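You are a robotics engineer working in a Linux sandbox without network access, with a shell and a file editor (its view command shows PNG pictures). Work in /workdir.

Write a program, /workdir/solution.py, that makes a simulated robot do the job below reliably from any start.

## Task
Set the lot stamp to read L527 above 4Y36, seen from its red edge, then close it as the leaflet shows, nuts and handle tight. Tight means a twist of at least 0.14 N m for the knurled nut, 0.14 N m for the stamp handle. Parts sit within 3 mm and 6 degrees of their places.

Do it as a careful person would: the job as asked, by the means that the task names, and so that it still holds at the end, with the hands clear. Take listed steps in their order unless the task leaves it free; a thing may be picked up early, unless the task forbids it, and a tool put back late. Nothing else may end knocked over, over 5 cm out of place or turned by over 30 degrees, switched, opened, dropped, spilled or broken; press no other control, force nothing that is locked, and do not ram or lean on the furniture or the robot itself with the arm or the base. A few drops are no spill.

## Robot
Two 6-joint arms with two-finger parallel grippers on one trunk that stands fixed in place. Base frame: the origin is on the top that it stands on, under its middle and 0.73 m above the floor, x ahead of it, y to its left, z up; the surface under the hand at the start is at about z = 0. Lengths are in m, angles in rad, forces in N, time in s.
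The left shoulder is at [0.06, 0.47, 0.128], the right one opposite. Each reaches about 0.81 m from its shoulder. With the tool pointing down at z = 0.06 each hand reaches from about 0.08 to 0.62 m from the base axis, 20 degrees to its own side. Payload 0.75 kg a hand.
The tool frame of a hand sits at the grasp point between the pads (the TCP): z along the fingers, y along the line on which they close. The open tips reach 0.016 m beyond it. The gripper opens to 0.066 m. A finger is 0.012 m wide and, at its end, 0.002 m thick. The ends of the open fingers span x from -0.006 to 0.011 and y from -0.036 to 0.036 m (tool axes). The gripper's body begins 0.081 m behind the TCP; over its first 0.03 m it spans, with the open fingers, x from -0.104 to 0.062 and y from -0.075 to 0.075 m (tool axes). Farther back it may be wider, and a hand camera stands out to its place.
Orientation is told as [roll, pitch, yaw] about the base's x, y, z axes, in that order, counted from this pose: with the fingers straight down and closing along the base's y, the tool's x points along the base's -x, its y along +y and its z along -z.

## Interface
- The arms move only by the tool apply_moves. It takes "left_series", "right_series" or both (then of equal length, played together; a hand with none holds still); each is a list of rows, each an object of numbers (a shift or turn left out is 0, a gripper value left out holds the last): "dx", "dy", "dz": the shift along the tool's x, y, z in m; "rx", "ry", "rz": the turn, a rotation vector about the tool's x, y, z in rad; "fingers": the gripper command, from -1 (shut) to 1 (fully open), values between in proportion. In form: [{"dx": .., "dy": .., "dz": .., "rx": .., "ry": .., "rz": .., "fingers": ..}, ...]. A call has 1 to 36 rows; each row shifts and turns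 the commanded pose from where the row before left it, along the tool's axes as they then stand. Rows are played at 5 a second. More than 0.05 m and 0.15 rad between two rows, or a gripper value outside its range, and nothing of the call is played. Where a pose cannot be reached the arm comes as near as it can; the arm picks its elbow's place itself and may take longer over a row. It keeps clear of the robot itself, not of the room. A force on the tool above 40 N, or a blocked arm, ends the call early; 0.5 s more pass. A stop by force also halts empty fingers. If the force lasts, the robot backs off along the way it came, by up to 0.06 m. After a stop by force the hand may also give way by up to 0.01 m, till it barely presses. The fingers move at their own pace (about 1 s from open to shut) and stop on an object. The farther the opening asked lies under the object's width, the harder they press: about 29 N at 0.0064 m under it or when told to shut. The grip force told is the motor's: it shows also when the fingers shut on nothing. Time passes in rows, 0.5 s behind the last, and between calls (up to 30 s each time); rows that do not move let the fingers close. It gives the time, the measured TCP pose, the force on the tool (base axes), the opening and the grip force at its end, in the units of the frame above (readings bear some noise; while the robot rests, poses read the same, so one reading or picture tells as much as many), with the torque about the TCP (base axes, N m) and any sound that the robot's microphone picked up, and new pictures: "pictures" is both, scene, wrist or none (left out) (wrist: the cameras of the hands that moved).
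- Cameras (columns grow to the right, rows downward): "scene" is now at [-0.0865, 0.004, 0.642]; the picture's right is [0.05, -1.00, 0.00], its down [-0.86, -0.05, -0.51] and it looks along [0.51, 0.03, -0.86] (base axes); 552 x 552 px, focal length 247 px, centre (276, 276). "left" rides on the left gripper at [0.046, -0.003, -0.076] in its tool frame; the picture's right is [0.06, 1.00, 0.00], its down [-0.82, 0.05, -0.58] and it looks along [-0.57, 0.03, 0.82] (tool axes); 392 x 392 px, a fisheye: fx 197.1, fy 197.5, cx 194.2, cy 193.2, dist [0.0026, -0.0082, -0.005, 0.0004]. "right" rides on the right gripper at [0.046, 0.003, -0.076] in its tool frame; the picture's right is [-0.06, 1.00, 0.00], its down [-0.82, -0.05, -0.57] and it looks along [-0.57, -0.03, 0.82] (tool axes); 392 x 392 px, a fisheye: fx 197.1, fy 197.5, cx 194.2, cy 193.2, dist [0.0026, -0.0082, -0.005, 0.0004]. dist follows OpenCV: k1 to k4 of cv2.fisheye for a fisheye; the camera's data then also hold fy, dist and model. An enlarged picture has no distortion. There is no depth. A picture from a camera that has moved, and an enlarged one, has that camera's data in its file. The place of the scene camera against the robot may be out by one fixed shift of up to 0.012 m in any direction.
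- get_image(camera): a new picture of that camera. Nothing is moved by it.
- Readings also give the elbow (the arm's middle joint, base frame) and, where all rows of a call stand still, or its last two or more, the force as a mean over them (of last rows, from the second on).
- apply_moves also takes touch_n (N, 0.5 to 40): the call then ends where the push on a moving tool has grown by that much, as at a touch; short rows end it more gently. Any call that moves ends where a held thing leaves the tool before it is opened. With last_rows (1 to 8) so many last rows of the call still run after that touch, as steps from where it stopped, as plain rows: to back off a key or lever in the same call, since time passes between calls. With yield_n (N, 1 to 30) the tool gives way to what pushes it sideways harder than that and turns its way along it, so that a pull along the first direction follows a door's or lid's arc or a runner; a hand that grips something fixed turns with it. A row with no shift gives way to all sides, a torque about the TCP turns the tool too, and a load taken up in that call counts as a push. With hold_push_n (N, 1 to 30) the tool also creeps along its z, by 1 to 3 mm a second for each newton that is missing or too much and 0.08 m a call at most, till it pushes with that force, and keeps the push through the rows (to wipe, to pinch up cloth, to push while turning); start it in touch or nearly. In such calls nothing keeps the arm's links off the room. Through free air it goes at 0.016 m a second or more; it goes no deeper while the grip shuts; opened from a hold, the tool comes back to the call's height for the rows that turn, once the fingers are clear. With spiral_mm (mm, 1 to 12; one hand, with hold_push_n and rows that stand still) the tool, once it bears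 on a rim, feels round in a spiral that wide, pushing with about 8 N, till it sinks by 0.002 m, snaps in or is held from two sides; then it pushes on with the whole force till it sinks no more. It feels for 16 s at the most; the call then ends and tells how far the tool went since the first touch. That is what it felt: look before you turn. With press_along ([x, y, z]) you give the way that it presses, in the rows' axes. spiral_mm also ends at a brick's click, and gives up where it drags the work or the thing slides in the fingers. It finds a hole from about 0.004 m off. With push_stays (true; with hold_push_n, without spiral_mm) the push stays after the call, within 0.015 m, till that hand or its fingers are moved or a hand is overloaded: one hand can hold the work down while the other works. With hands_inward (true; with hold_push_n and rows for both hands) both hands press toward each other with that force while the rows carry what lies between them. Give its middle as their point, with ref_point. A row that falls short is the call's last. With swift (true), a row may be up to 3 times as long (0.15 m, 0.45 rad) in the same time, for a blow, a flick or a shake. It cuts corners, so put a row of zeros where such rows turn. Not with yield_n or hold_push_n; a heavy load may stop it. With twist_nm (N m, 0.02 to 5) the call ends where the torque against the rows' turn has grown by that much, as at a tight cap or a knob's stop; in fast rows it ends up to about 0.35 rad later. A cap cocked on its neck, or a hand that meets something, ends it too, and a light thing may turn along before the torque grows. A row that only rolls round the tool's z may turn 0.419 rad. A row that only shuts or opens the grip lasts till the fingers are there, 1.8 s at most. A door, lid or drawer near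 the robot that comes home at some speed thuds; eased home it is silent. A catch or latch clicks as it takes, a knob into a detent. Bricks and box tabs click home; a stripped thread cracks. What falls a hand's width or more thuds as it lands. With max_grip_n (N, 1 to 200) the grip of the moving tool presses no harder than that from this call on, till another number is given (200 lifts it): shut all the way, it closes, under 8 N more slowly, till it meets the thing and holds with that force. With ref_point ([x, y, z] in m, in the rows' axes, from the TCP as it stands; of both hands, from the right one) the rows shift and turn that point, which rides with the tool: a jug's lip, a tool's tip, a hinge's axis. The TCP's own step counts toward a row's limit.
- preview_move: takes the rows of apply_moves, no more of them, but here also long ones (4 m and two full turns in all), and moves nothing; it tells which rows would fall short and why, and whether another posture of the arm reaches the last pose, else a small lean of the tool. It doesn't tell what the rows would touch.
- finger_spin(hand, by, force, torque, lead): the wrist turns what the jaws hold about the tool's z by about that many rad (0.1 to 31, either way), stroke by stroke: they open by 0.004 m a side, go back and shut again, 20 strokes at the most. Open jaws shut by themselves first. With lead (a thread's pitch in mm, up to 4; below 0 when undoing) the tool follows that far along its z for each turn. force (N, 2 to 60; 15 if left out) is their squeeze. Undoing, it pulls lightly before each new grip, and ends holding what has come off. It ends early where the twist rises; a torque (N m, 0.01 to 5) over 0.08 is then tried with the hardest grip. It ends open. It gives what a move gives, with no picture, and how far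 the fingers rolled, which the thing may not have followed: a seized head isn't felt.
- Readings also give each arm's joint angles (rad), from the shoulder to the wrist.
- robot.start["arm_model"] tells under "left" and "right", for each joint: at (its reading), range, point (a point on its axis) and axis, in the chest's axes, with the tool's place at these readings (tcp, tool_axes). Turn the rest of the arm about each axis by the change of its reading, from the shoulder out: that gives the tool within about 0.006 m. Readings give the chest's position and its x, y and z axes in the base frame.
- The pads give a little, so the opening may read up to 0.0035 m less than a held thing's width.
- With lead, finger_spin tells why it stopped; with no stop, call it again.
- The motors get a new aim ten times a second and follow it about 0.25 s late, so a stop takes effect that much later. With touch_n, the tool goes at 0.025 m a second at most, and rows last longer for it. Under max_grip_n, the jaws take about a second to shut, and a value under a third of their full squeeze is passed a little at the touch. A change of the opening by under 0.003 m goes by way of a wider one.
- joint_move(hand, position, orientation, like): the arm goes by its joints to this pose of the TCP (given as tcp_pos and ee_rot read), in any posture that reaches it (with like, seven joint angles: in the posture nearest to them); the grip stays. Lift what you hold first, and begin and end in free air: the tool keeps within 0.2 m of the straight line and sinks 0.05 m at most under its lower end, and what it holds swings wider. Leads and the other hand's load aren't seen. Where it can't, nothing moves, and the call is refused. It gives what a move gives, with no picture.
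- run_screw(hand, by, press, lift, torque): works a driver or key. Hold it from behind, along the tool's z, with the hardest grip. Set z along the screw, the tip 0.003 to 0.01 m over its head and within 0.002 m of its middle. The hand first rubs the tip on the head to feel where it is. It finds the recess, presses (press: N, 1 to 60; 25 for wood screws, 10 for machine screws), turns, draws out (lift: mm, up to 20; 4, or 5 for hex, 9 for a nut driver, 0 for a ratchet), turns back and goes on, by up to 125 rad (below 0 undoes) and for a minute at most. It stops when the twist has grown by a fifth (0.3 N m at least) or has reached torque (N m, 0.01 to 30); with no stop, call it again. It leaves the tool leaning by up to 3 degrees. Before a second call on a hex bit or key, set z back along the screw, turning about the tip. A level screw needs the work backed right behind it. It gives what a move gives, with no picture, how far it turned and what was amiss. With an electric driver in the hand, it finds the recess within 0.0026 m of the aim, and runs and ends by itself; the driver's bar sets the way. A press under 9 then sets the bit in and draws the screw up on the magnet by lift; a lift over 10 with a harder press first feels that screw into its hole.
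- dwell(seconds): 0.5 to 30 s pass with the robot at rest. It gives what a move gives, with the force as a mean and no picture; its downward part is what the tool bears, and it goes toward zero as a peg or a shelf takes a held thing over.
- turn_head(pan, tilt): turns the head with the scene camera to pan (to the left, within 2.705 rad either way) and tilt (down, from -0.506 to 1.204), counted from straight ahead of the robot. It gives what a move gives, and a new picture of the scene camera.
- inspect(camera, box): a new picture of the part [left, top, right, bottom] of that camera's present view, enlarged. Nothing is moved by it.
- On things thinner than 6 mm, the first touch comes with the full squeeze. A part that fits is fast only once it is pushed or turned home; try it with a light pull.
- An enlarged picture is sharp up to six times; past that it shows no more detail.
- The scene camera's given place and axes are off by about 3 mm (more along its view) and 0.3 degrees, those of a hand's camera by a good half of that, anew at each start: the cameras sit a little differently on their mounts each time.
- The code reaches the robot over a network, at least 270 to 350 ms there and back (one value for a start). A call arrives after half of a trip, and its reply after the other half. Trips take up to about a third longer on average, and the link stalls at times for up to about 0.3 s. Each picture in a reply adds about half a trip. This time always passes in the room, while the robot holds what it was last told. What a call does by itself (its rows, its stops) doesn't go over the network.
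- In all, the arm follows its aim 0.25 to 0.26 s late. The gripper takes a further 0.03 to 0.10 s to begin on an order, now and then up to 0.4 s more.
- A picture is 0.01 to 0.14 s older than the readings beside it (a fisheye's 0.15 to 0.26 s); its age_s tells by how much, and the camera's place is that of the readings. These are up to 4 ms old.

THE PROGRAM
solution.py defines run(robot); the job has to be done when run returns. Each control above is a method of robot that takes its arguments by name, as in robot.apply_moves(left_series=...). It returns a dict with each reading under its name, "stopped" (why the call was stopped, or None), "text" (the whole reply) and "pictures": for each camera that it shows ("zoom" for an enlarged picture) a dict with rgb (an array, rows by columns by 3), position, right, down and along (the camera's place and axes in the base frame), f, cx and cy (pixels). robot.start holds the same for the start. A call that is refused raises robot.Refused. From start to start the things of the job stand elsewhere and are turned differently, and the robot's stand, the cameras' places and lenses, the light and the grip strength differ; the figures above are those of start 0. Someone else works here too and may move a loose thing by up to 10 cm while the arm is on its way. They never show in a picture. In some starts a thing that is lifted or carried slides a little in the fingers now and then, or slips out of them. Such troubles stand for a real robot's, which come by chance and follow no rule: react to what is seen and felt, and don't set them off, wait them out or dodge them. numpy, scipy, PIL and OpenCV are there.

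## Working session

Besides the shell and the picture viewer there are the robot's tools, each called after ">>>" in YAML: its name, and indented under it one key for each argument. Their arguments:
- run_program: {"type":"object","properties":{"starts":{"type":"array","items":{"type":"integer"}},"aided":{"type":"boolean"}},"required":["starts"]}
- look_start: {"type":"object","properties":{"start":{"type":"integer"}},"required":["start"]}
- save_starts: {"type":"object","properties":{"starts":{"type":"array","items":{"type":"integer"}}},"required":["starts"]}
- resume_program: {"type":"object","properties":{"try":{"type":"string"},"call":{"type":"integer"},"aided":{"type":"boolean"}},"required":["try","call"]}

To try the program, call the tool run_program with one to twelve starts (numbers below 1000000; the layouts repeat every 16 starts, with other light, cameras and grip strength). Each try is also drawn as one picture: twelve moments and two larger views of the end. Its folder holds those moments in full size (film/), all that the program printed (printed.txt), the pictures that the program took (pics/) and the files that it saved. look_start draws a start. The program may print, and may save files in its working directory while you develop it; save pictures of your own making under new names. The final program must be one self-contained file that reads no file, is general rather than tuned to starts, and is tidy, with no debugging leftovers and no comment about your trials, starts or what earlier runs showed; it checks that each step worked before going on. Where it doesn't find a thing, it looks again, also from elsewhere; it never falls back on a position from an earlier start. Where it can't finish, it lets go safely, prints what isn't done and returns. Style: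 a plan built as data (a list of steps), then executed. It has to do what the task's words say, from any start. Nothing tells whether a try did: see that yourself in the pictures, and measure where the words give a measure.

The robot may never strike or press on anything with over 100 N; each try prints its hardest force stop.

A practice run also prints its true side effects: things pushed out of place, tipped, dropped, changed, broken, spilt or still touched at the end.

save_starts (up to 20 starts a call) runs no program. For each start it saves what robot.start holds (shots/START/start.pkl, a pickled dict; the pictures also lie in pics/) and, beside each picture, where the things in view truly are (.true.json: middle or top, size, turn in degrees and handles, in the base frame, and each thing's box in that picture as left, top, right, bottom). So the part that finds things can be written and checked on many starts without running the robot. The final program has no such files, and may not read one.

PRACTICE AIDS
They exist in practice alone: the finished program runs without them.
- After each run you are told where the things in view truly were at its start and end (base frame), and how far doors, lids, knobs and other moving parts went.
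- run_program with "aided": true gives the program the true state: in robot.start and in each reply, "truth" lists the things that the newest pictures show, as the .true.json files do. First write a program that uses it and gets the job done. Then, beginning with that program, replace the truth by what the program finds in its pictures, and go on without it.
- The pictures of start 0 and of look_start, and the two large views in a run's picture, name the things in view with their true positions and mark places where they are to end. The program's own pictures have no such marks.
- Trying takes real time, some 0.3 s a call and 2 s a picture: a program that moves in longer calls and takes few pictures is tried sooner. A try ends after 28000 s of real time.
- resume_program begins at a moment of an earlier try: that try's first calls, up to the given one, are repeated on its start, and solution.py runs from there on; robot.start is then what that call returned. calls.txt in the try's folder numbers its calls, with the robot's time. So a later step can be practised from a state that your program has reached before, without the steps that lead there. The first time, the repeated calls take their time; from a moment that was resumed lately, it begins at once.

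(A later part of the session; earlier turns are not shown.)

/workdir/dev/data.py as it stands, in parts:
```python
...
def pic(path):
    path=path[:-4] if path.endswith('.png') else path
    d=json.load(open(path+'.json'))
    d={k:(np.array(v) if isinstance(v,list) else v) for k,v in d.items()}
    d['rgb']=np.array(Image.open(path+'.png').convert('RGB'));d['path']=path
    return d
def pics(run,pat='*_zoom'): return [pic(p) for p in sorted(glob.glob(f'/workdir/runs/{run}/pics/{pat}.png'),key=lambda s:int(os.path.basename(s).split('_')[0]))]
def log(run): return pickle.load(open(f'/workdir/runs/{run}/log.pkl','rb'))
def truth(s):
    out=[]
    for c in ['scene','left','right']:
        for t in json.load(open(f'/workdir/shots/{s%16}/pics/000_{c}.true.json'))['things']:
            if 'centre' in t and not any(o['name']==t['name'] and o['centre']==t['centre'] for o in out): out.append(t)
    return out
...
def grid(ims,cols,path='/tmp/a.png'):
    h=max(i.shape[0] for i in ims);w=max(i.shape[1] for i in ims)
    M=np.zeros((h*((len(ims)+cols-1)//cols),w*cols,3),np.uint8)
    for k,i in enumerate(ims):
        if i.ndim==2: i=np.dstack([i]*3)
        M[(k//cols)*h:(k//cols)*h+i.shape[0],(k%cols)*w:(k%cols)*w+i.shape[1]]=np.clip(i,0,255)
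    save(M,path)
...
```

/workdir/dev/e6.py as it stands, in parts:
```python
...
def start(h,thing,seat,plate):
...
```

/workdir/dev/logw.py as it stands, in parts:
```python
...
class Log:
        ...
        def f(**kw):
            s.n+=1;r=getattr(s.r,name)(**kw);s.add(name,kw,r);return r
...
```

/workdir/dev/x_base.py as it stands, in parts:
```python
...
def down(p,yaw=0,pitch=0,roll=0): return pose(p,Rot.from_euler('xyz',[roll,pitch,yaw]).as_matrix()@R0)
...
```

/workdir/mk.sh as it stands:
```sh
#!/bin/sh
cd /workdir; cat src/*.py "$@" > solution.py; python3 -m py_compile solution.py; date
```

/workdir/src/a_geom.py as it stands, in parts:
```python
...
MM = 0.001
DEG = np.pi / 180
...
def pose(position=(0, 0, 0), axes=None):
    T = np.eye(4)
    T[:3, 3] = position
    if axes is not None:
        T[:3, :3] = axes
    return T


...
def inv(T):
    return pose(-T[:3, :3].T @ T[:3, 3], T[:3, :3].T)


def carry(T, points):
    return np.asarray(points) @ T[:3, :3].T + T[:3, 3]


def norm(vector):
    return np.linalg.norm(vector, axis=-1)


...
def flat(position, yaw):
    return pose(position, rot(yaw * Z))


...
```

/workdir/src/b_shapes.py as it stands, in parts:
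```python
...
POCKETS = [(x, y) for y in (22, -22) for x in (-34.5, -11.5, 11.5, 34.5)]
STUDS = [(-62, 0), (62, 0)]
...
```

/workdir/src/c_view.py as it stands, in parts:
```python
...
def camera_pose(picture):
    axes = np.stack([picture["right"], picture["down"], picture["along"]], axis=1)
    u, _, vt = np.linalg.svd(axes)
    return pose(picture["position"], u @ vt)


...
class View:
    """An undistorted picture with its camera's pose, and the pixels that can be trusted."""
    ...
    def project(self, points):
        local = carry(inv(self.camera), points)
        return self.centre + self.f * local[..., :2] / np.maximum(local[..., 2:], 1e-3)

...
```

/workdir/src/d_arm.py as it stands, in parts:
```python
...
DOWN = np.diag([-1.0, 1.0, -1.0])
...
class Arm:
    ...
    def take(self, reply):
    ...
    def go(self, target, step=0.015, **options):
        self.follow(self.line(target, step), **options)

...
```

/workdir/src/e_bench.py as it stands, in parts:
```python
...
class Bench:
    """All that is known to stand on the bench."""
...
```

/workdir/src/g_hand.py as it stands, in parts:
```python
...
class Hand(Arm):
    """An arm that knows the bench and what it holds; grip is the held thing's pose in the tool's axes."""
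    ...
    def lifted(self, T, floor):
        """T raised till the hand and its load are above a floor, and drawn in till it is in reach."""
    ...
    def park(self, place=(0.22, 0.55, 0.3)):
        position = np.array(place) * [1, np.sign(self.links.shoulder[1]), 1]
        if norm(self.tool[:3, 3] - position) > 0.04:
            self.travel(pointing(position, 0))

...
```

```bash
cd /workdir; grep -v "examine NUT\|examine HANDLE" runs/014_start8/out.txt | sed "s/('fra', 0.024, /(F/; s/'d n'/N/g; s/'bac'/P/" | cut -c1-190
```

```text
  [2 t664] examine PLATE m0.68 n220 [0.80 0.19 1.56 | -2.02 -0.43 0.65]
== nut
    t680 open 20.3 F [ 0.1 -0.2 -6.1] M [ 0.13 -0.18  0.02] z 43.7 [] []
  [13 t685] examine_held NUT m0.61 n56 [0.63 1.15 -1.61 | 2.36 -1.60 0.06]
   grip [-2.19 0.12 1.12 | 0.07 -2.94 -0.03]
  [14 t685] examine PLATE m0.92 n141 [-0.83 0.00 1.09 | 1.97 -1.75 -0.17]
  [15 t685] start PLATE m0.81 n116 [-0.25 0.00 0.09 | -0.01 -0.00 -0.05]
  [16 t685] start STUD m0.55 n82 [-0.68 -0.96 -0.01 | 0.00 -0.01 0.00]
G [198.05 -85.33  34.09]
   aligned 3 [0.02 0.04 17.03 | -0.20 0.11 -0.11]
   down [-0.01 -0.35 10.73 | -0.02 0.07 0.02]
    down 21 t694 q5 0.263 lag 0.001 [197.22 -87.21  53.54] o20.3 [-0.5, 1.7, 9.7] M 0.02 [(N, 0.054, -155.0, 3)] []
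   aligned 9 [-0.61 1.54 17.69 | 0.07 -0.01 0.01]
   down [-0.25 3.13 10.28 | 0.20 -0.03 -0.09]
    down 31 t705 q5 0.268 lag -0.003 [196.97 -83.76  53.09] o19.6 [1.2, 1.1, 5.1] M -0.04 [(N, 0.053, -143.0, 4)] []
   seat 32 [0.37 1.42 4.29 | 0.36 0.02 0.32]
    seat 32 t707 q5 0.256 lag 0.003 [197.61 -85.5   47.09] o19.6 [-1.0, 0.5, 7.5] M 0.02 [(N, 0.047, -143.0, 0)] []
rolls [-2.6  2.6]
    grip 36 t716 q5 -2.551 lag 0.004 [197.88 -85.11  48.86] o20.6 [0.1, 6.0, -0.4] M -0.01 [(F-63.0, 0), (P, 0.045, 117.0, 0), (N, 0.047, -143.0, 0)] []
    turn 38 t731 q5 2.639 lag 0.009 [198.09 -84.5   47.68] o20.6 [4.4, 6.8, -0.3] M 0.02 [(F-63.0, 0), (P, 0.045, 117.0, 0), (N, 0.047, -81.0, 0)] []
pull 2.045191726688489
    pull 39 t733 q5 2.640 lag -0.004 [196.86 -85.8   49.69] o20.6 [-0.6, 0.8, -10.2] M -0.06 [(N, 0.048, -81.0, 1)] []
    grip 45 t747 q5 -2.532 lag -0.004 [197.28 -86.25  47.11] o19.6 [3.5, 6.4, 0.3] M -0.04 [(F-64.0, 0), (P, 0.045, 116.0, 0), (N, 0.047, -76.0, 0)] []
    turn 47 t762 q5 2.657 lag 0.000 [197.59 -85.95  45.88] o19.6 [2.9, 5.4, 0.3] M 0.05 [(F-63.0, 0), (P, 0.045, 117.0, 0), (N, 0.046, -12.0, 0)] []
pull 1.7338193872101781
    pull 48 t764 q5 2.663 lag 0.000 [196.33 -86.61  47.59] o19.2 [0.0, -0.5, -5.9] M 0.03 [(N, 0.047, -12.0, 1)] []
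    grip 54 t778 q5 -2.556 lag 0.002 [197.37 -86.35  45.96] o20.6 [3.2, 7.2, -0.1] M 0.02 [(F-64.0, 0), (P, 0.045, 116.0, 0), (N, 0.046, -12.0, 0)] []
    turn 56 t792 q5 2.647 lag 0.002 [196.02 -85.94  45.09] o20.6 [2.4, 4.5, -0.7] M 0.01 [(F-64.0, 0), (P, 0.045, 116.0, 0), (N, 0.045, 48.0, 0)] []
    grip 61 t805 q5 -2.545 lag -0.002 [196.61 -87.09  45.31] o20.6 [2.2, 5.3, 1.1] M 0.03 [(F-64.0, 0), (P, 0.045, 116.0, 0), (N, 0.045, 48.0, 0)] []
    turn 63 t821 q5 2.638 lag 0.004 [197.04 -87.58  44.3 ] o19.2 [3.1, 6.0, -0.2] M 0.02 [(F-64.0, 0), (P, 0.045, 116.0, 0), (N, 0.044, 123.0, 0)] []
    grip 70 t837 q5 -2.541 lag -0.005 [197.81 -85.68  45.39] o20.6 [1.9, 2.6, -0.8] M 0.0 [(F-64.0, 0), (P, 0.045, 116.0, 0), (N, 0.044, 124.0, 0)] []
    turn 72 t851 q5 2.647 lag 0.000 [197.2  -85.33  44.18] o20.6 [3.8, 8.6, 0.8] M 0.03 [(F-64.0, 0), (P, 0.045, 116.0, 0), (N, 0.043, -175.0, 0)] []
    grip 79 t867 q5 -2.541 lag -0.004 [197.57 -85.93  44.69] o20.3 [-3.4, -7.7, 0.3] M -0.02 [(F-64.0, 0), (P, 0.045, 116.0, 0), (N, 0.043, -175.0, 0)] []
    turn 81 t882 q5 2.644 lag 0.004 [197.58 -84.77  43.39] o19.2 [3.6, 10.0, -1.5] M 0.01 [(F-63.0, 0), (P, 0.045, 117.0, 0), (N, 0.043, -102.0, 0)] []
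    grip 89 t899 q5 -2.540 lag -0.005 [197.56 -86.15  42.9 ] o20.6 [2.0, 4.8, 0.1] M 0.01 [(F-63.0, 0), (P, 0.045, 117.0, 0), (N, 0.043, -101.0, 0)] []
    turn 91 t911 q5 2.512 lag 0.001 [198.3  -85.54  41.79] o20.6 [1.9, 2.2, -0.1] M 0.04 [(F-63.0, 0), (P, 0.045, 117.0, 0), (N, 0.042, -33.0, 0)] []
done 5.759755040849555
== nut
    t932 open 20.3 F [-0.3 -0.6 -5.6] M [ 0.17 -0.2   0.05] z 41.7 [] []
  [104 t938] examine_held NUT m0.64 n54 [-0.08 1.80 -1.28 | 3.03 -0.33 -0.02]
   grip [-0.12 0.16 1.21 | 0.11 -2.70 0.24]
  [105 t938] examine PLATE m0.75 n181 [2.57 0.22 -0.79 | 0.73 1.18 0.01]
  [106 t938] start PLATE m0.59 n181 [0.07 -0.07 -0.01 | 0.03 0.08 -0.05]
  [107 t938] start STUD m0.54 n82 [-0.76 -0.37 -0.01 | 0.01 0.00 -0.00]
G [143.65  25.55  34.06]
   aligned 7 [0.23 -0.04 15.57 | 0.06 -0.04 0.05]
   down [0.06 -0.25 11.06 | 0.16 -0.16 0.07]
    down 116 t951 q5 -0.071 lag -0.003 [143.89  25.55  53.83] o19.2 [1.6, 7.3, 13.2] M -0.02 [(N, 0.042, -33.0, 0), (N, 0.053, -71.0, 1)] []
   aligned 3 [-0.07 0.15 16.98 | -0.02 -0.27 -0.00]
   down [-0.59 0.20 10.69 | -0.02 -0.26 0.01]
    down 120 t956 q5 -0.067 lag -0.004 [143.23  26.03  53.46] o19.2 [1.0, 4.7, 4.3] M 0.02 [(N, 0.042, -33.0, 0), (N, 0.053, -71.0, 1)] []
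   aligned 2 [0.01 -0.15 16.88 | -0.01 -0.20 0.11]
   down [-0.60 0.45 10.36 | 0.16 -0.22 0.07]
    down 123 t961 q5 -0.069 lag -0.005 [143.22  26.25  53.13] o19.2 [0.2, 3.0, 4.4] M 0.03 [(N, 0.042, -33.0, 0), (N, 0.053, -71.0, 1)] []
   seat 124 [-1.03 0.71 5.92 | 0.45 -0.19 0.08]
    seat 124 t962 q5 -0.069 lag -0.008 [142.79  26.47  48.69] o19.2 [0.6, 4.6, 3.1] M 0.0 [(N, 0.042, -32.0, 0), (N, 0.048, -71.0, 1)] []
rolls [-1.3  2.6]
    grip 131 t973 q5 -1.239 lag -0.008 [143.34  26.6   48.28] o20.6 [-1.5, -6.7, 2.0] M -0.03 [(F-64.0, 0), (P, 0.045, 116.0, 0), (N, 0.042, -33.0, 0), (N, 0.047, -72.0, 0)] []
    turn 132 t984 q5 2.640 lag 0.007 [142.97  26.08  47.59] o20.6 [1.1, 9.2, -5.1] M 0.03 [(F-63.0, 0), (P, 0.045, 117.0, 0), (N, 0.042, -33.0, 0), (N, 0.047, 65.0, 0)] []
pull 0.4195041637106156
    pull 133 t986 q5 2.639 lag -0.005 [142.04  24.94  48.  ] o20.6 [-1.1, 4.1, -9.7] M 0.01 [(N, 0.042, -32.0, 0), (N, 0.047, 65.0, 0)] []
    grip 140 t1001 q5 -1.242 lag -0.003 [142.34  25.12  48.48] o20.6 [-2.2, -12.5, -0.5] M -0.01 [(F-63.0, 0), (P, 0.045, 117.0, 0), (N, 0.042, -32.0, 0), (N, 0.047, 65.0, 0)] []
    turn 141 t1012 q5 2.646 lag 0.000 [142.28  26.32  47.4 ] o20.6 [4.0, 11.9, 1.8] M 0.05 [(F-63.0, 0), (P, 0.045, 117.0, 0), (N, 0.042, -32.0, 0), (N, 0.046, -158.0, 0)] []
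pull 1.6310368810136255
    pull 142 t1013 q5 2.647 lag -0.007 [142.11  25.47  49.01] o20.6 [-0.4, -3.3, -10.4] M 0.0 [(N, 0.042, -32.0, 1), (N, 0.048, -158.0, 1)] []
    grip 149 t1028 q5 -1.241 lag -0.003 [142.77  27.96  47.25] o20.6 [1.2, 3.3, -1.2] M -0.01 [(F-64.0, 0), (P, 0.045, 116.0, 0), (N, 0.042, -33.0, 0), (N, 0.046, -159.0, 0)] []
    turn 150 t1040 q5 2.650 lag -0.004 [142.    26.35  46.4 ] o20.6 [2.8, 13.9, -0.1] M 0.06 [(F-63.0, 0), (P, 0.045, 117.0, 0), (N, 0.042, -33.0, 0), (N, 0.046, -22.0, 0)] []
    grip 157 t1055 q5 -1.241 lag -0.010 [142.56  26.45  45.76] o20.6 [1.9, 13.0, -0.1] M 0.0 [(F-63.0, 0), (P, 0.045, 117.0, 0), (N, 0.042, -33.0, 0), (N, 0.046, -22.0, 0)] []
    turn 158 t1065 q5 2.643 lag 0.001 [142.39  27.52  44.99] o20.6 [0.9, 3.2, -0.1] M 0.0 [(F-64.0, 0), (P, 0.045, 116.0, 0), (N, 0.042, -33.0, 0), (N, 0.045, 116.0, 0)] []
    grip 165 t1080 q5 -1.238 lag -0.007 [143.04  27.31  46.07] o20.6 [0.0, 0.9, -0.4] M 0.01 [(F-64.0, 0), (P, 0.045, 116.0, 0), (N, 0.042, -33.0, 0), (N, 0.045, 116.0, 0)] []
    turn 166 t1091 q5 2.650 lag -0.005 [142.81  28.31  45.28] o20.6 [3.0, 13.6, 0.2] M 0.02 [(F-64.0, 0), (P, 0.045, 116.0, 0), (N, 0.042, -33.0, 0), (N, 0.044, -105.0, 0)] []
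    grip 173 t1106 q5 -1.239 lag -0.011 [143.86  26.9   43.98] o20.3 [0.8, 3.7, -0.8] M -0.01 [(F-64.0, 0), (P, 0.045, 116.0, 0), (N, 0.042, -33.0, 0), (N, 0.044, -105.0, 0)] []
    turn 174 t1114 q5 2.647 lag -0.002 [141.87  28.1   43.3 ] o19.2 [1.1, 10.1, -0.1] M 0.01 [(F-64.0, 0), (P, 0.045, 116.0, 0), (N, 0.042, -33.0, 0), (N, 0.044, 43.0, 0)] []
    grip 179 t1126 q5 -1.244 lag -0.009 [142.43  27.22  44.16] o19.6 [2.3, 13.3, 0.5] M 0.03 [(F-63.0, 0), (P, 0.045, 116.0, 0), (N, 0.042, -33.0, 0), (N, 0.044, 43.0, 0)] []
    turn 180 t1136 q5 2.642 lag -0.002 [142.47  27.5   43.5 ] o19.2 [1.7, 9.8, 1.0] M 0.03 [(F-64.0, 0), (P, 0.045, 116.0, 0), (N, 0.042, -33.0, 0), (N, 0.043, 179.0, 0)] []
    grip 185 t1149 q5 -1.241 lag -0.006 [142.71  27.61  43.95] o19.6 [1.8, 7.6, 0.4] M 0.05 [(F-64.0, 0), (P, 0.045, 116.0, 0), (N, 0.042, -33.0, 0), (N, 0.043, 178.0, 0)] []
    turn 186 t1156 q5 2.643 lag -0.002 [142.49  27.63  43.3 ] o19.6 [1.0, 7.4, -6.4] M 0.01 [(F-64.0, 0), (P, 0.045, 116.0, 0), (N, 0.042, -33.0, 0), (N, 0.042, -46.0, 0)] []
    grip 193 t1172 q5 -1.238 lag -0.015 [142.92  27.06  42.58] o19.2 [-3.2, -11.0, 0.7] M -0.02 [(F-63.0, 0), (P, 0.045, 116.0, 0), (N, 0.042, -33.0, 0), (N, 0.042, -48.0, 0)] []
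    turn 194 t1185 q5 2.638 lag 0.001 [142.73  29.07  42.18] o19.2 [3.1, 13.7, -0.6] M 0.03 [(F-64.0, 0), (P, 0.045, 116.0, 0), (N, 0.042, -33.0, 0), (N, 0.042, 89.0, 0)] []
    grip 201 t1200 q5 -1.241 lag -0.007 [143.54  28.35  41.49] o19.2 [0.0, -4.0, 3.2] M 0.01 [(F-64.0, 0), (P, 0.045, 116.0, 0), (N, 0.042, -34.0, 0), (N, 0.042, 87.0, 0)] []
the right arm stopped: stopped in row 26 (right hand): the torque grew by the amount asked; the commanded pose is now the measured one
    turn 202 t1211 q5 1.950 lag 0.000 [143.42  29.07  40.99] o19.2 [-0.2, 3.7, 1.0] M -0.14 [(F-65.0, 0), (P, 0.045, 116.0, 0), (N, 0.042, -34.0, 0), (N, 0.041, -97.0, 0)] ['stopped in row 2
done 6.072288275403492
    probe 203 t1212 q5 2.049 lag 0.020 [144.18  29.99  40.88] o19.6 [0.0, -3.6, -4.8] M 0.14 [(F-65.0, 0), (P, 0.045, 115.0, 0), (N, 0.042, -34.0, 0), (N, 0.041, -102.0, 0)] []
    probe 204 t1214 q5 2.140 lag 0.027 [144.66  30.32  40.87] o19.6 [2.2, 10.7, -4.5] M 0.2 [(F-65.0, 0), (P, 0.045, 115.0, 0), (N, 0.042, -35.0, 0), (N, 0.041, -107.0, 0)] []
== again
    grip 215 t1238 q5 -2.541 lag 0.008 [196.52 -82.61  41.7 ] o19.6 [3.6, 7.2, 0.0] M -0.03 [(F-65.0, 0), (P, 0.045, 115.0, 0), (N, 0.042, -32.0, 0), (N, 0.041, -107.0, 0)] []
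the right arm stopped: stopped in row 27 (right hand): the torque grew by the amount asked; the commanded pose is now the measured one
    turn 216 t1248 q5 -0.961 lag 0.000 [196.23 -83.07  41.29] o19.2 [-0.3, -1.3, -0.4] M -0.17 [(F-65.0, 0), (P, 0.045, 115.0, 0), (N, 0.042, -119.0, 0), (N, 0.041, -107.0, 0)] ['stopped in 
    probe 217 t1250 q5 -0.829 lag 0.023 [196.15 -82.96  41.19] o19.6 [-4.5, -17.3, 10.1] M 0.1 [(F-65.0, 0), (P, 0.045, 115.0, 0), (N, 0.042, -126.0, 0), (N, 0.041, -107.0, 0)] []
    probe 218 t1252 q5 -0.693 lag 0.017 [196.2  -83.12  41.  ] o19.6 [-4.9, -17.5, 10.3] M 0.11 [(F-65.0, 0), (P, 0.045, 115.0, 0), (N, 0.042, -133.0, 0), (N, 0.041, -107.0, 0)] []
    probe 219 t1254 q5 -0.563 lag 0.023 [196.16 -82.99  40.91] o19.6 [-5.6, -17.4, 10.1] M 0.17 [(F-65.0, 0), (P, 0.045, 115.0, 0), (N, 0.042, -140.0, 0), (N, 0.041, -107.0, 0)] []
    probe 220 t1256 q5 -0.436 lag 0.024 [196.07 -82.99  40.89] o19.6 [-5.7, -14.1, 9.6] M 0.16 [(F-65.0, 0), (P, 0.045, 115.0, 0), (N, 0.041, -147.0, 0), (N, 0.041, -107.0, 0)] []
    probe 221 t1257 q5 -0.309 lag 0.024 [196.01 -82.84  40.79] o19.6 [-4.6, -16.0, 9.4] M 0.21 [(F-65.0, 0), (P, 0.045, 115.0, 0), (N, 0.041, -154.0, 0), (N, 0.041, -107.0, 0)] []
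    probe 222 t1259 q5 -0.189 lag 0.029 [195.77 -82.93  40.79] o19.6 [-4.7, -16.4, 9.9] M 0.24 [(F-65.0, 0), (P, 0.045, 115.0, 0), (N, 0.041, -161.0, 0), (N, 0.041, -107.0, 0)] []
    probe 223 t1261 q5 -0.068 lag 0.027 [195.81 -82.76  40.69] o19.6 [-4.0, -16.0, 9.7] M 0.24 [(F-65.0, 0), (P, 0.045, 115.0, 0), (N, 0.041, -167.0, 0), (N, 0.041, -107.0, 0)] []
    probe 224 t1263 q5 0.051 lag 0.028 [196.04 -82.35  40.59] o19.6 [-4.5, -15.9, 9.7] M 0.29 [(F-65.0, 0), (P, 0.045, 115.0, 0), (N, 0.041, -173.0, 0), (N, 0.041, -107.0, 0)] []
== again
    grip 233 t1279 q5 -1.367 lag 0.003 [145.37  30.17  41.47] o20.6 [-0.3, 1.6, 0.4] M -0.01 [(F-65.0, 0), (P, 0.045, 115.0, 0), (N, 0.041, -173.0, 0), (N, 0.041, -107.0, 0)] []
the right arm stopped: stopped in row 7 (right hand): the torque grew by the amount asked; the commanded pose is now the measured one
    turn 234 t1282 q5 -1.007 lag 0.000 [144.66  30.27  41.49] o19.2 [0.2, 3.5, 1.8] M -0.2 [(F-65.0, 0), (P, 0.045, 115.0, 0), (N, 0.041, -173.0, 0), (N, 0.041, -107.0, 0)] ['stopped in row 
    probe 235 t1284 q5 -0.897 lag 0.039 [144.48  30.38  41.28] o19.9 [-2.6, -10.7, 7.8] M 0.38 [(F-65.0, 0), (P, 0.045, 115.0, 0), (N, 0.041, -173.0, 0), (N, 0.041, -107.0, 0)] []
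== handle
    t1303 open 36.0 F [ 0.9 -0.2 -6.1] M [ 0.09 -0.28 -0.01] z 76.1 [] []
  [247 t1310] examine_held HANDLE m0.56 n100 [-0.72 -0.04 0.40 | -0.02 0.69 0.00]
   grip [1.16 0.58 -0.40 | -0.50 0.49 0.02]
  [248 t1310] examine PLATE m0.75 n214 [-1.29 2.75 -0.85 | -0.16 -0.44 -1.67]
  [249 t1310] start PLATE m0.71 n211 [-0.03 0.17 -0.24 | 0.01 0.01 -0.06]
G [171.55 -26.23  47.76]
   aligned 7 [-0.03 -0.24 14.85 | 0.01 0.10 0.05]
   down [-0.36 0.03 6.06 | 0.07 0.10 0.01]
    down 258 t1323 q5 -0.112 lag 0.017 [171.54 -25.47  94.43] o36.0 [2.0, 2.3, 4.8] M 0.03 [('han', 0.083, 83.0, 0)] []
   seat 259 [-0.16 0.33 5.84 | 0.18 0.08 -0.05]
    seat 259 t1324 q5 -0.112 lag 0.023 [171.74 -25.25  94.22] o36.0 [0.5, 2.6, 13.1] M 0.0 [('han', 0.083, 83.0, 0)] []
rolls [-2.6  2.6]
    grip 265 t1336 q5 -2.543 lag 0.016 [172.06 -25.77  95.84] o36.0 [3.2, 10.2, 0.0] M 0.03 [(F-65.0, 0), (P, 0.045, 115.0, 0), ('han', 0.083, 83.0, 0)] []
    turn 267 t1350 q5 2.649 lag 0.019 [171.23 -25.75  94.53] o36.0 [4.2, 10.9, 1.6] M 0.05 [(F-65.0, 0), (P, 0.045, 115.0, 0), ('han', 0.082, 146.0, 0)] []
pull 1.568544796651694
    pull 268 t1351 q5 2.649 lag 0.018 [170.5  -28.38  96.05] o36.0 [-1.4, -6.9, -11.3] M 0.0 [('han', 0.084, 146.0, 1)] []
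    grip 276 t1368 q5 -2.545 lag 0.019 [170.18 -29.95  93.55] o36.0 [-0.7, -0.1, -0.3] M 0.07 [(F-66.0, 0), (P, 0.045, 114.0, 0), ('han', 0.082, 146.0, 0)] []
    turn 278 t1378 q5 2.646 lag 0.019 [170.53 -30.32  93.55] o36.0 [4.0, 6.8, -3.3] M 0.02 [(F-66.0, 0), (P, 0.045, 114.0, 0), ('han', 0.081, -153.0, 0)] []
pull 0.37140782164635233
    pull 279 t1380 q5 2.651 lag 0.010 [169.76 -32.85  93.88] o36.0 [-0.1, -2.3, -9.5] M -0.01 [('han', 0.081, -153.0, 0)] []
    grip 286 t1397 q5 -2.542 lag 0.016 [169.49 -32.07  93.17] o36.0 [-2.9, -7.9, 2.3] M 0.03 [(F-66.0, 0), (P, 0.045, 115.0, 0), ('han', 0.081, -153.0, 0)] []
    turn 288 t1407 q5 2.639 lag 0.026 [169.33 -32.13  91.96] o36.0 [3.5, 10.8, -1.0] M 0.05 [(F-66.0, 0), (P, 0.045, 115.0, 0), ('han', 0.08, -90.0, 0)] []
    grip 294 t1422 q5 -2.546 lag 0.010 [169.4  -32.41  92.47] o36.0 [3.1, 10.5, 1.0] M 0.02 [(F-66.0, 0), (P, 0.045, 115.0, 0), ('han', 0.08, -90.0, 0)] []
    turn 296 t1434 q5 2.647 lag 0.014 [169.08 -32.43  91.77] o36.0 [4.5, 9.5, 1.5] M 0.04 [(F-66.0, 0), (P, 0.045, 115.0, 0), ('han', 0.079, -28.0, 0)] []
    grip 304 t1451 q5 -2.548 lag 0.010 [170.18 -31.42  92.26] o36.0 [-0.5, -2.7, -0.2] M 0.03 [(F-66.0, 0), (P, 0.045, 115.0, 0), ('han', 0.079, -27.0, 0)] []
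the right arm stopped: stopped in row 33 (right hand): the torque grew by the amount asked; the commanded pose is now the measured one
    turn 305 t1460 q5 1.616 lag 0.000 [168.21 -31.65  91.27] o36.0 [0.4, 6.1, 4.7] M -0.23 [(F-66.0, 0), (P, 0.045, 115.0, 0), ('han', 0.078, 93.0, 0)] ['stopped in row 33 (right hand): the 
done 3.9666719590387696
    probe 306 t1462 q5 1.714 lag 0.038 [168.1  -31.48  91.04] o36.0 [-0.7, 0.5, 17.2] M 0.31 [(F-66.0, 0), (P, 0.045, 115.0, 0), ('han', 0.078, 88.0, 0)] []
```

```bash
cd /workdir/dev; cat > t22.py <<'E'
from lib import *
L=log('014_start8');t=0
for n,k,r in L:
    if 'text' not in r: continue
    ex=[l for l in r['text'].split('\n') if not l.startswith(('time','left_','right_','chest','head','truth','left joints','right joints'))]
    if n!='inspect' and ex: print(r['n'],ex)
    if 54<=r['n']<=82: print(r['n'],n,len(k.get('right_series',[])),'%.1f'%(r.get('time',t)-t))
    t=r.get('time',t)
print(L[-1][2].keys())
for s in range(16):
    T=truth(s);f=[t for t in T if 'frame' in t['name']][0];F=flat(f['centre'],f['yaw']*DEG)
    lf=[t for t in T if 'leaflet' in t['name']]
    d=lambda pts,y:norm(carry(F,np.c_[np.array(pts)*MM,np.zeros(len(pts))])[:,:2]-[.06,y])
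    print(s,f['centre'][:2],f['yaw'],'pockets L %.3f R %.3f'%(d(POCKETS,.47).max(),d(POCKETS,-.47).max()),'studs L',d(STUDS,.47)*1e3,'R',d(STUDS,-.47)*1e3,[(t['centre'][:2],t['yaw']) for t in lf])
E
python3 t22.py
```

```text
0 ['1.06 times; it has an f, cx and cy of its own']
54 apply_moves 2 1.4
55 apply_moves 36 10.9
56 apply_moves 6 2.4
57 apply_moves 2 1.4
58 apply_moves 36 8.1
59 apply_moves 6 2.1
60 inspect 0 0.0
61 apply_moves 2 1.9
62 apply_moves 36 12.9
63 apply_moves 6 2.8
64 apply_moves 2 1.4
65 apply_moves 36 8.1
66 apply_moves 5 1.8
67 inspect 0 0.0
68 apply_moves 2 1.7
69 apply_moves 2 1.2
70 apply_moves 2 1.7
71 apply_moves 36 11.8
72 apply_moves 6 2.4
73 apply_moves 2 1.4
74 apply_moves 36 8.2
75 apply_moves 6 2.0
76 inspect 0 0.0
77 apply_moves 2 1.7
78 apply_moves 2 1.2
79 apply_moves 2 1.6
80 apply_moves 36 11.8
81 apply_moves 6 2.8
82 apply_moves 2 1.4
202 ['stopped in row 26 (right hand): the torque grew by the amount asked; the commanded pose is now the measured one']
216 ['stopped in row 27 (right hand): the torque grew by the amount asked; the commanded pose is now the measured one']
234 ['stopped in row 7 (right hand): the torque grew by the amount asked; the commanded pose is now the measured one']
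305 ['stopped in row 33 (right hand): the torque grew by the amount asked; the commanded pose is now the measured one']
dict_keys(['stopped', 'text', 'time', 'left_tcp_pos', 'left_ee_rot', 'left_force', 'left_mean force', 'left_wrist_torque', 'left_gripper_width', 'left_grasp_force', 'left_joint angles', 'left_elbow', 'right_tcp_pos', 'right_ee_rot', 'right_force', 'right_mean force', 'right_wrist_torque', 'right_gripper_width', 'right_grasp_force', 'right_joint angles', 'right_elbow', "right joints allow a turn about the tool's z of", 'chest position', 'chest axes', 'head pan, tilt', 'truth', 'n', 'pictures'])
0 [0.296, -0.077] -46.0 pockets L 0.636 R 0.489 studs L [538.17 654.12] R [478.24 446.39] []
1 [0.175, -0.047] 52.0 pockets L 0.569 R 0.479 studs L [571.05 492.56] R [381.95 496.09] []
2 [0.369, -0.019] -92.0 pockets L 0.619 R 0.588 studs L [528.38 630.64] R [599.96 495.48] []
3 [0.427, 0.097] -61.0 pockets L 0.563 R 0.711 studs L [463.84 583.25] R [706.72 648.53] []
4 [0.184, 0.011] -29.0 pockets L 0.515 R 0.527 studs L [434.58 520.52] R [515.8  484.88] []
5 [0.159, -0.067] -28.0 pockets L 0.585 R 0.446 studs L [509.82 586.61] R [434.37 404.27] []
6 [0.36, -0.074] -91.0 pockets L 0.662 R 0.538 studs L [568.32 675.7 ] R [548.09 448.23] [([0.583, 0.01], -90.0)]
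7 [0.196, -0.01] -10.0 pockets L 0.534 R 0.506 studs L [475.18 528.85] R [476.69 490.55] []
8 [0.172, -0.028] -63.0 pockets L 0.549 R 0.496 studs L [450.63 570.72] R [504.26 411.37] [([0.533, 0.01], -90.0)]
9 [0.217, 0.12] -128.0 pockets L 0.420 R 0.651 studs L [358.86 416.18] R [668.   554.04] []
10 [0.195, 0.037] -27.0 pockets L 0.493 R 0.554 studs L [412.63 498.85] R [541.06 515.26] []
11 [0.187, 0.147] 161.0 pockets L 0.386 R 0.657 studs L [390.17 310.44] R [625.01 640.84] []
12 [0.231, 0.021] -154.0 pockets L 0.507 R 0.560 studs L [478.89 489.93] R [565.61 477.93] []
13 [0.157, 0.027] 99.0 pockets L 0.490 R 0.546 studs L [515.4  391.62] R [448.64 565.02] []
14 [0.241, 0.028] 180.0 pockets L 0.512 R 0.563 studs L [504.39 457.74] R [554.12 512.02] []
15 [0.168, -0.112] -173.0 pockets L 0.617 R 0.409 studs L [598.94 591.38] R [402.96 353.51] []
```

```bash
cd /workdir
cd dev; cat > m.py <<'E'
from lib import *
grid([cv2.resize(pic(f'/workdir/shots/{s}/pics/000_scene')['rgb'][120:460],None,fx=.7,fy=.7,interpolation=cv2.INTER_AREA) for s in range(16)],4)
p=pics('005_start13')[0];print({k:v for k,v in p.items() if k!='rgb'})
E
python3 m.py; grep -n "inspect\|box" ../runs/005_start13/solution.py | head; cat ../shots/6/pics/000_scene.true.json | head -c 1500
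```

```text
{'position': array([-0.08,  0.  ,  0.65]), 'right': array([ 0., -1.,  0.]), 'down': array([-0.81, -0.  , -0.58]), 'along': array([ 0.58,  0.  , -0.81]), 'f': 1323.1, 'cx': 1164.0, 'cy': 390.0, 'age_s': 0.112, 'path': '/workdir/runs/005_start13/pics/005_zoom'}
58:            robot.inspect(camera='scene',box=[u,v,u+92,v+92])
{"time_s": 0.0, "things": [{"name": "stamp frame", "centre": [0.36, -0.074, 0.024], "size": [0.152, 0.089, 0.047], "yaw": -91.0, "tilt": 0, "foot_top_z": [0.0, 0.047], "box": [278, 259, 332, 288]}, {"name": "two type", "centre": [0.204, 0.452, 0.022], "size": [0.018, 0.022, 0.028], "yaw": 52.0, "tilt": 0, "foot_top_z": [0.008, 0.036], "box": [98, 307, 113, 320]}, {"name": "three type", "centre": [0.452, 0.061, 0.014], "size": [0.018, 0.022, 0.028], "yaw": -116.0, "tilt": 0, "foot_top_z": [0.0, 0.028], "box": [257, 241, 265, 252]}, {"name": "four type", "centre": [0.526, 0.474, 0.014], "size": [0.018, 0.022, 0.028], "yaw": 76.0, "tilt": 0, "foot_top_z": [0.0, 0.028], "box": [133, 222, 144, 232]}, {"name": "five type", "centre": [0.321, 0.072, 0.014], "size": [0.018, 0.022, 0.028], "yaw": -50.0, "tilt": 0, "foot_top_z": [0.0, 0.028], "box": [249, 276, 259, 287]}, {"name": "six type", "centre": [0.089, 0.251, 0.014], "size": [0.018, 0.022, 0.028], "yaw": 30.0, "tilt": 0, "foot_top_z": [0.0, 0.028], "box": [164, 354, 178, 367]}, {"name": "seven type", "centre": [0.397, 0.062, 0.014], "size": [0.018, 0.022, 0.028], "yaw": -157.0, "tilt": 0, "foot_top_z": [0.0, 0.028], "box": [255, 255, 264, 266]}, {"name": "letter l type", "centre": [0.449, 0.378, 0.022], "size": [0.018, 0.022, 0.028], "yaw": -79.0, "tilt": 0, "foot_top_z": [0.008, 0.036], "box": [155, 238, 164, 249]}, {"name": "letter y type", "centre": [0.551, 0.399, 0.014], "size": [0.018, 0.022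, 0.028], "yaw": 173.0, "tilt": 0
```

View /tmp/a.png

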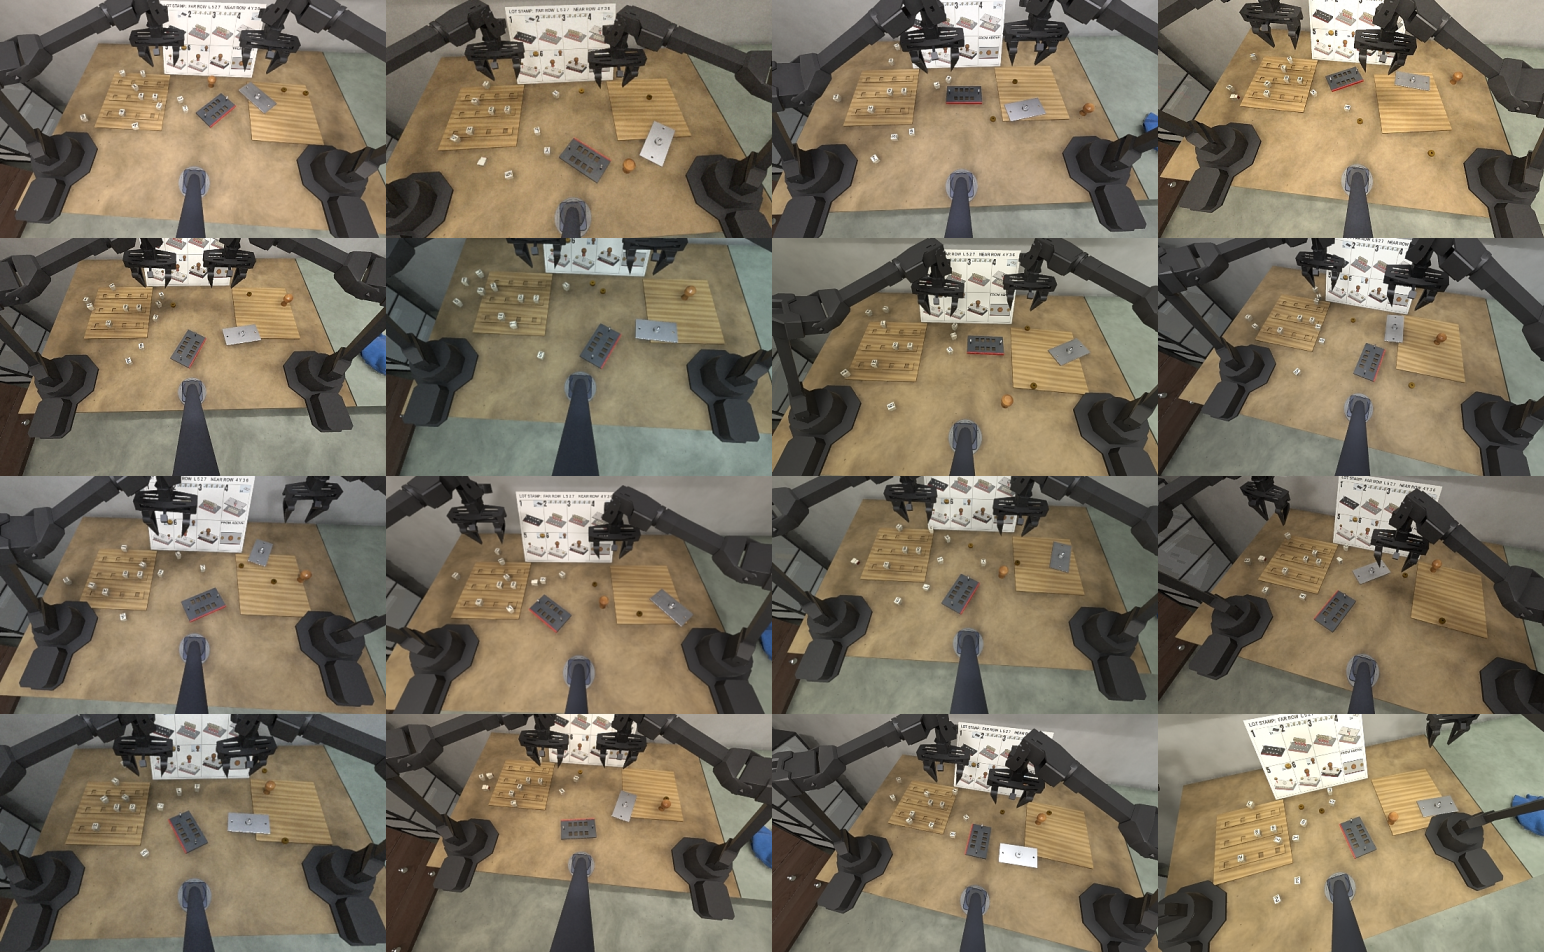

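```bash
cd /workdir/dev; cat > m.py <<'E'
from lib import *
for s in range(16):
    S=pickle.load(open(f'/workdir/shots/{s}/start.pkl','rb'));p=S['pictures']['scene']
    print(s,np.array(S['left_tcp_pos']),np.array(S['left_ee_rot']),np.array(S['right_tcp_pos']),np.array(S['right_ee_rot']),'f %.0f'%p['f'],np.array(p['position']),np.array(S['chest position']),[(t['name'][:9],t['tilt']) for t in truth(s) if t.get('tilt') and ('type' in t['name'] or 'stamp' in t['name'] or 'nut' in t['name'])])
E
python3 m.py
```

```text
0 [0.33 0.12 0.24] [0.01 0.01 0.  ] [ 0.31 -0.17  0.25] [-0.01  0.01  0.  ] f 247 [-0.09  0.    0.64] [0.   0.   0.13] []
1 [0.37 0.19 0.22] [ 0.01  0.01 -0.  ] [ 0.33 -0.14  0.21] [-0.01  0.01  0.  ] f 286 [-0.08 -0.    0.65] [-0.   -0.    0.13] [('three typ', 90), ('stamp bac', 4)]
2 [0.28 0.06 0.27] [0.01 0.01 0.  ] [ 0.3  -0.19  0.28] [-0.01  0.01  0.  ] f 256 [-0.09 -0.    0.64] [-0.    0.    0.13] []
3 [0.33 0.26 0.27] [0.01 0.01 0.  ] [ 0.29 -0.04  0.25] [-0.01  0.01  0.  ] f 249 [-0.09  0.01  0.64] [0.   0.   0.13] [('six type', 90)]
4 [0.33 0.12 0.22] [ 0.01  0.01 -0.  ] [ 0.33 -0.12  0.22] [-0.01  0.01  0.  ] f 233 [-0.09 -0.    0.64] [-0.   -0.    0.13] []
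5 [0.33 0.13 0.22] [0.01 0.01 0.  ] [ 0.32 -0.16  0.22] [-0.01  0.01  0.  ] f 267 [-0.1   0.    0.63] [-0.   -0.    0.13] []
6 [0.34 0.09 0.21] [0.01 0.01 0.  ] [ 0.38 -0.18  0.22] [-0.01  0.01  0.  ] f 263 [-0.08  0.    0.65] [ 0.   -0.    0.13] []
7 [0.36 0.21 0.22] [0.01 0.01 0.  ] [ 0.28 -0.08  0.27] [-0.01  0.01  0.  ] f 231 [-0.09  0.02  0.64] [-0.   -0.    0.13] [('stamp bac', 7)]
8 [0.28 0.08 0.28] [0.01 0.01 0.  ] [ 0.4  -0.32  0.24] [-0.    0.01  0.  ] f 248 [-0.09  0.    0.64] [-0.    0.    0.13] [('stamp bac', 5)]
9 [0.36 0.29 0.26] [0.01 0.01 0.  ] [ 0.34 -0.1   0.22] [-0.01  0.01  0.  ] f 248 [-0.08  0.    0.65] [ 0.   -0.    0.13] [('seven typ', 90)]
10 [0.37 0.19 0.22] [0.01 0.01 0.  ] [ 0.33 -0.13  0.21] [-0.01  0.01  0.  ] f 248 [-0.09  0.    0.64] [0.   0.   0.13] [('seven typ', 90)]
11 [0.36 0.4  0.25] [0.01 0.01 0.  ] [ 0.29 -0.01  0.21] [-0.01  0.01  0.  ] f 261 [-0.09  0.02  0.65] [0.   0.   0.13] [('three typ', 90), ('letter y ', 90)]
12 [0.33 0.13 0.22] [0.01 0.01 0.  ] [ 0.32 -0.14  0.22] [-0.01  0.01  0.  ] f 274 [-0.09 -0.    0.64] [-0.   -0.    0.13] [('stamp bac', 4)]
13 [0.32 0.15 0.22] [ 0.01  0.01 -0.  ] [ 0.34 -0.1   0.22] [-0.01  0.01  0.  ] f 220 [-0.1   0.01  0.63] [-0.   -0.    0.13] [('two type', 90), ('letter y ', 90)]
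14 [0.31 0.17 0.27] [0.01 0.01 0.  ] [ 0.29 -0.05  0.25] [-0.01  0.01  0.  ] f 232 [-0.09  0.02  0.64] [-0.   -0.    0.13] [('stamp bac', 7)]
15 [0.4  0.47 0.24] [-0.    0.01 -0.  ] [ 0.32 -0.45  0.24] [-0.    0.01  0.  ] f 257 [-0.09 -0.02  0.64] [0.   0.   0.13] []
```

```bash
cd /workdir; cat > src/f_survey.py <<'E'


# ---------------------------------------------------------------- the view from the head

BENCH_LOW, BENCH_HIGH = np.array([-0.08, -0.74]), np.array([0.80, 0.74])
OVERHEAD_SCALE = 1800


def lens_matrix(picture):
    return np.array([[picture["f"], 0, picture["cx"] - 0.5], [0, picture["f"], picture["cy"] - 0.5], [0, 0, 1]])


def overhead(robot):
    """Enlarged pictures of the whole bench, joined into one as if the head looked straight down."""
    wide = robot.turn_head(pan=0, tilt=0.95)["pictures"]["scene"]
    camera = pose(wide["position"], np.stack([-Y, -X, -Z], axis=1))
    cy, cx = (BENCH_HIGH - camera[:2, 3]) * OVERHEAD_SCALE
    height, width = ((BENCH_HIGH - BENCH_LOW) * OVERHEAD_SCALE).astype(int)
    joined = dict(f=camera[2, 3] * OVERHEAD_SCALE, cx=cx, cy=cy)

    def warped(picture, image, how=cv2.INTER_CUBIC):
        turn = camera[:3, :3].T @ camera_pose(picture)[:3, :3]
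        return cv2.warpPerspective(image, lens_matrix(joined) @ turn @ np.linalg.inv(lens_matrix(picture)),
                                   (width, height), flags=how)

    backdrop = warped(wide, wide["rgb"])
    joined["rgb"] = backdrop.astype(np.float32)
    size = len(wide["rgb"])
    spots = np.array([(x, y, 0) for x in np.arange(-0.04, 0.79, 0.02) for y in np.arange(-0.68, 0.69, 0.02)
                      if x > 0.12 or abs(y) < 0.42])
    pixels = View(wide, camera_pose(wide)).project(spots).clip(0, size - 1)
    stride = size // 6 - 2
    for corner in np.unique((pixels - pixels.min(0)) // stride, axis=0) * stride + pixels.min(0):
        left, top = np.minimum(corner, size - size // 6).astype(int).tolist()
        tile = robot.inspect(camera="scene", box=[left, top, left + size // 6, top + size // 6])["pictures"]["zoom"]
        inside = warped(tile, np.pad(np.ones((size - 6, size - 6), np.uint8), 3), cv2.INTER_NEAREST) > 0
        colours = warped(tile, tile["rgb"])[inside]
        joined["rgb"][inside] = colours * (backdrop[inside].mean(0) / colours.mean(0))
    return View(joined, camera)
E
cat > dev/e7.py <<'E'
@logged
def run(robot):
    B=Bench();L=Hand(robot,'left',B);R=Hand(robot,'right',B)
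    for h in (L,R):
        T=h.reading;h.take(robot.joint_move(hand=h.name,position=T[:3,3].tolist(),orientation=Rotation.from_matrix(T[:3,:3]@DOWN).as_euler('xyz').tolist()));h.command=T
        h.go(h.lifted(h.tool,.28));h.park()
    overhead(robot)
E
./mk.sh dev/logw.py dev/e7.py
```

```text
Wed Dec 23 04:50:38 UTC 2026
```

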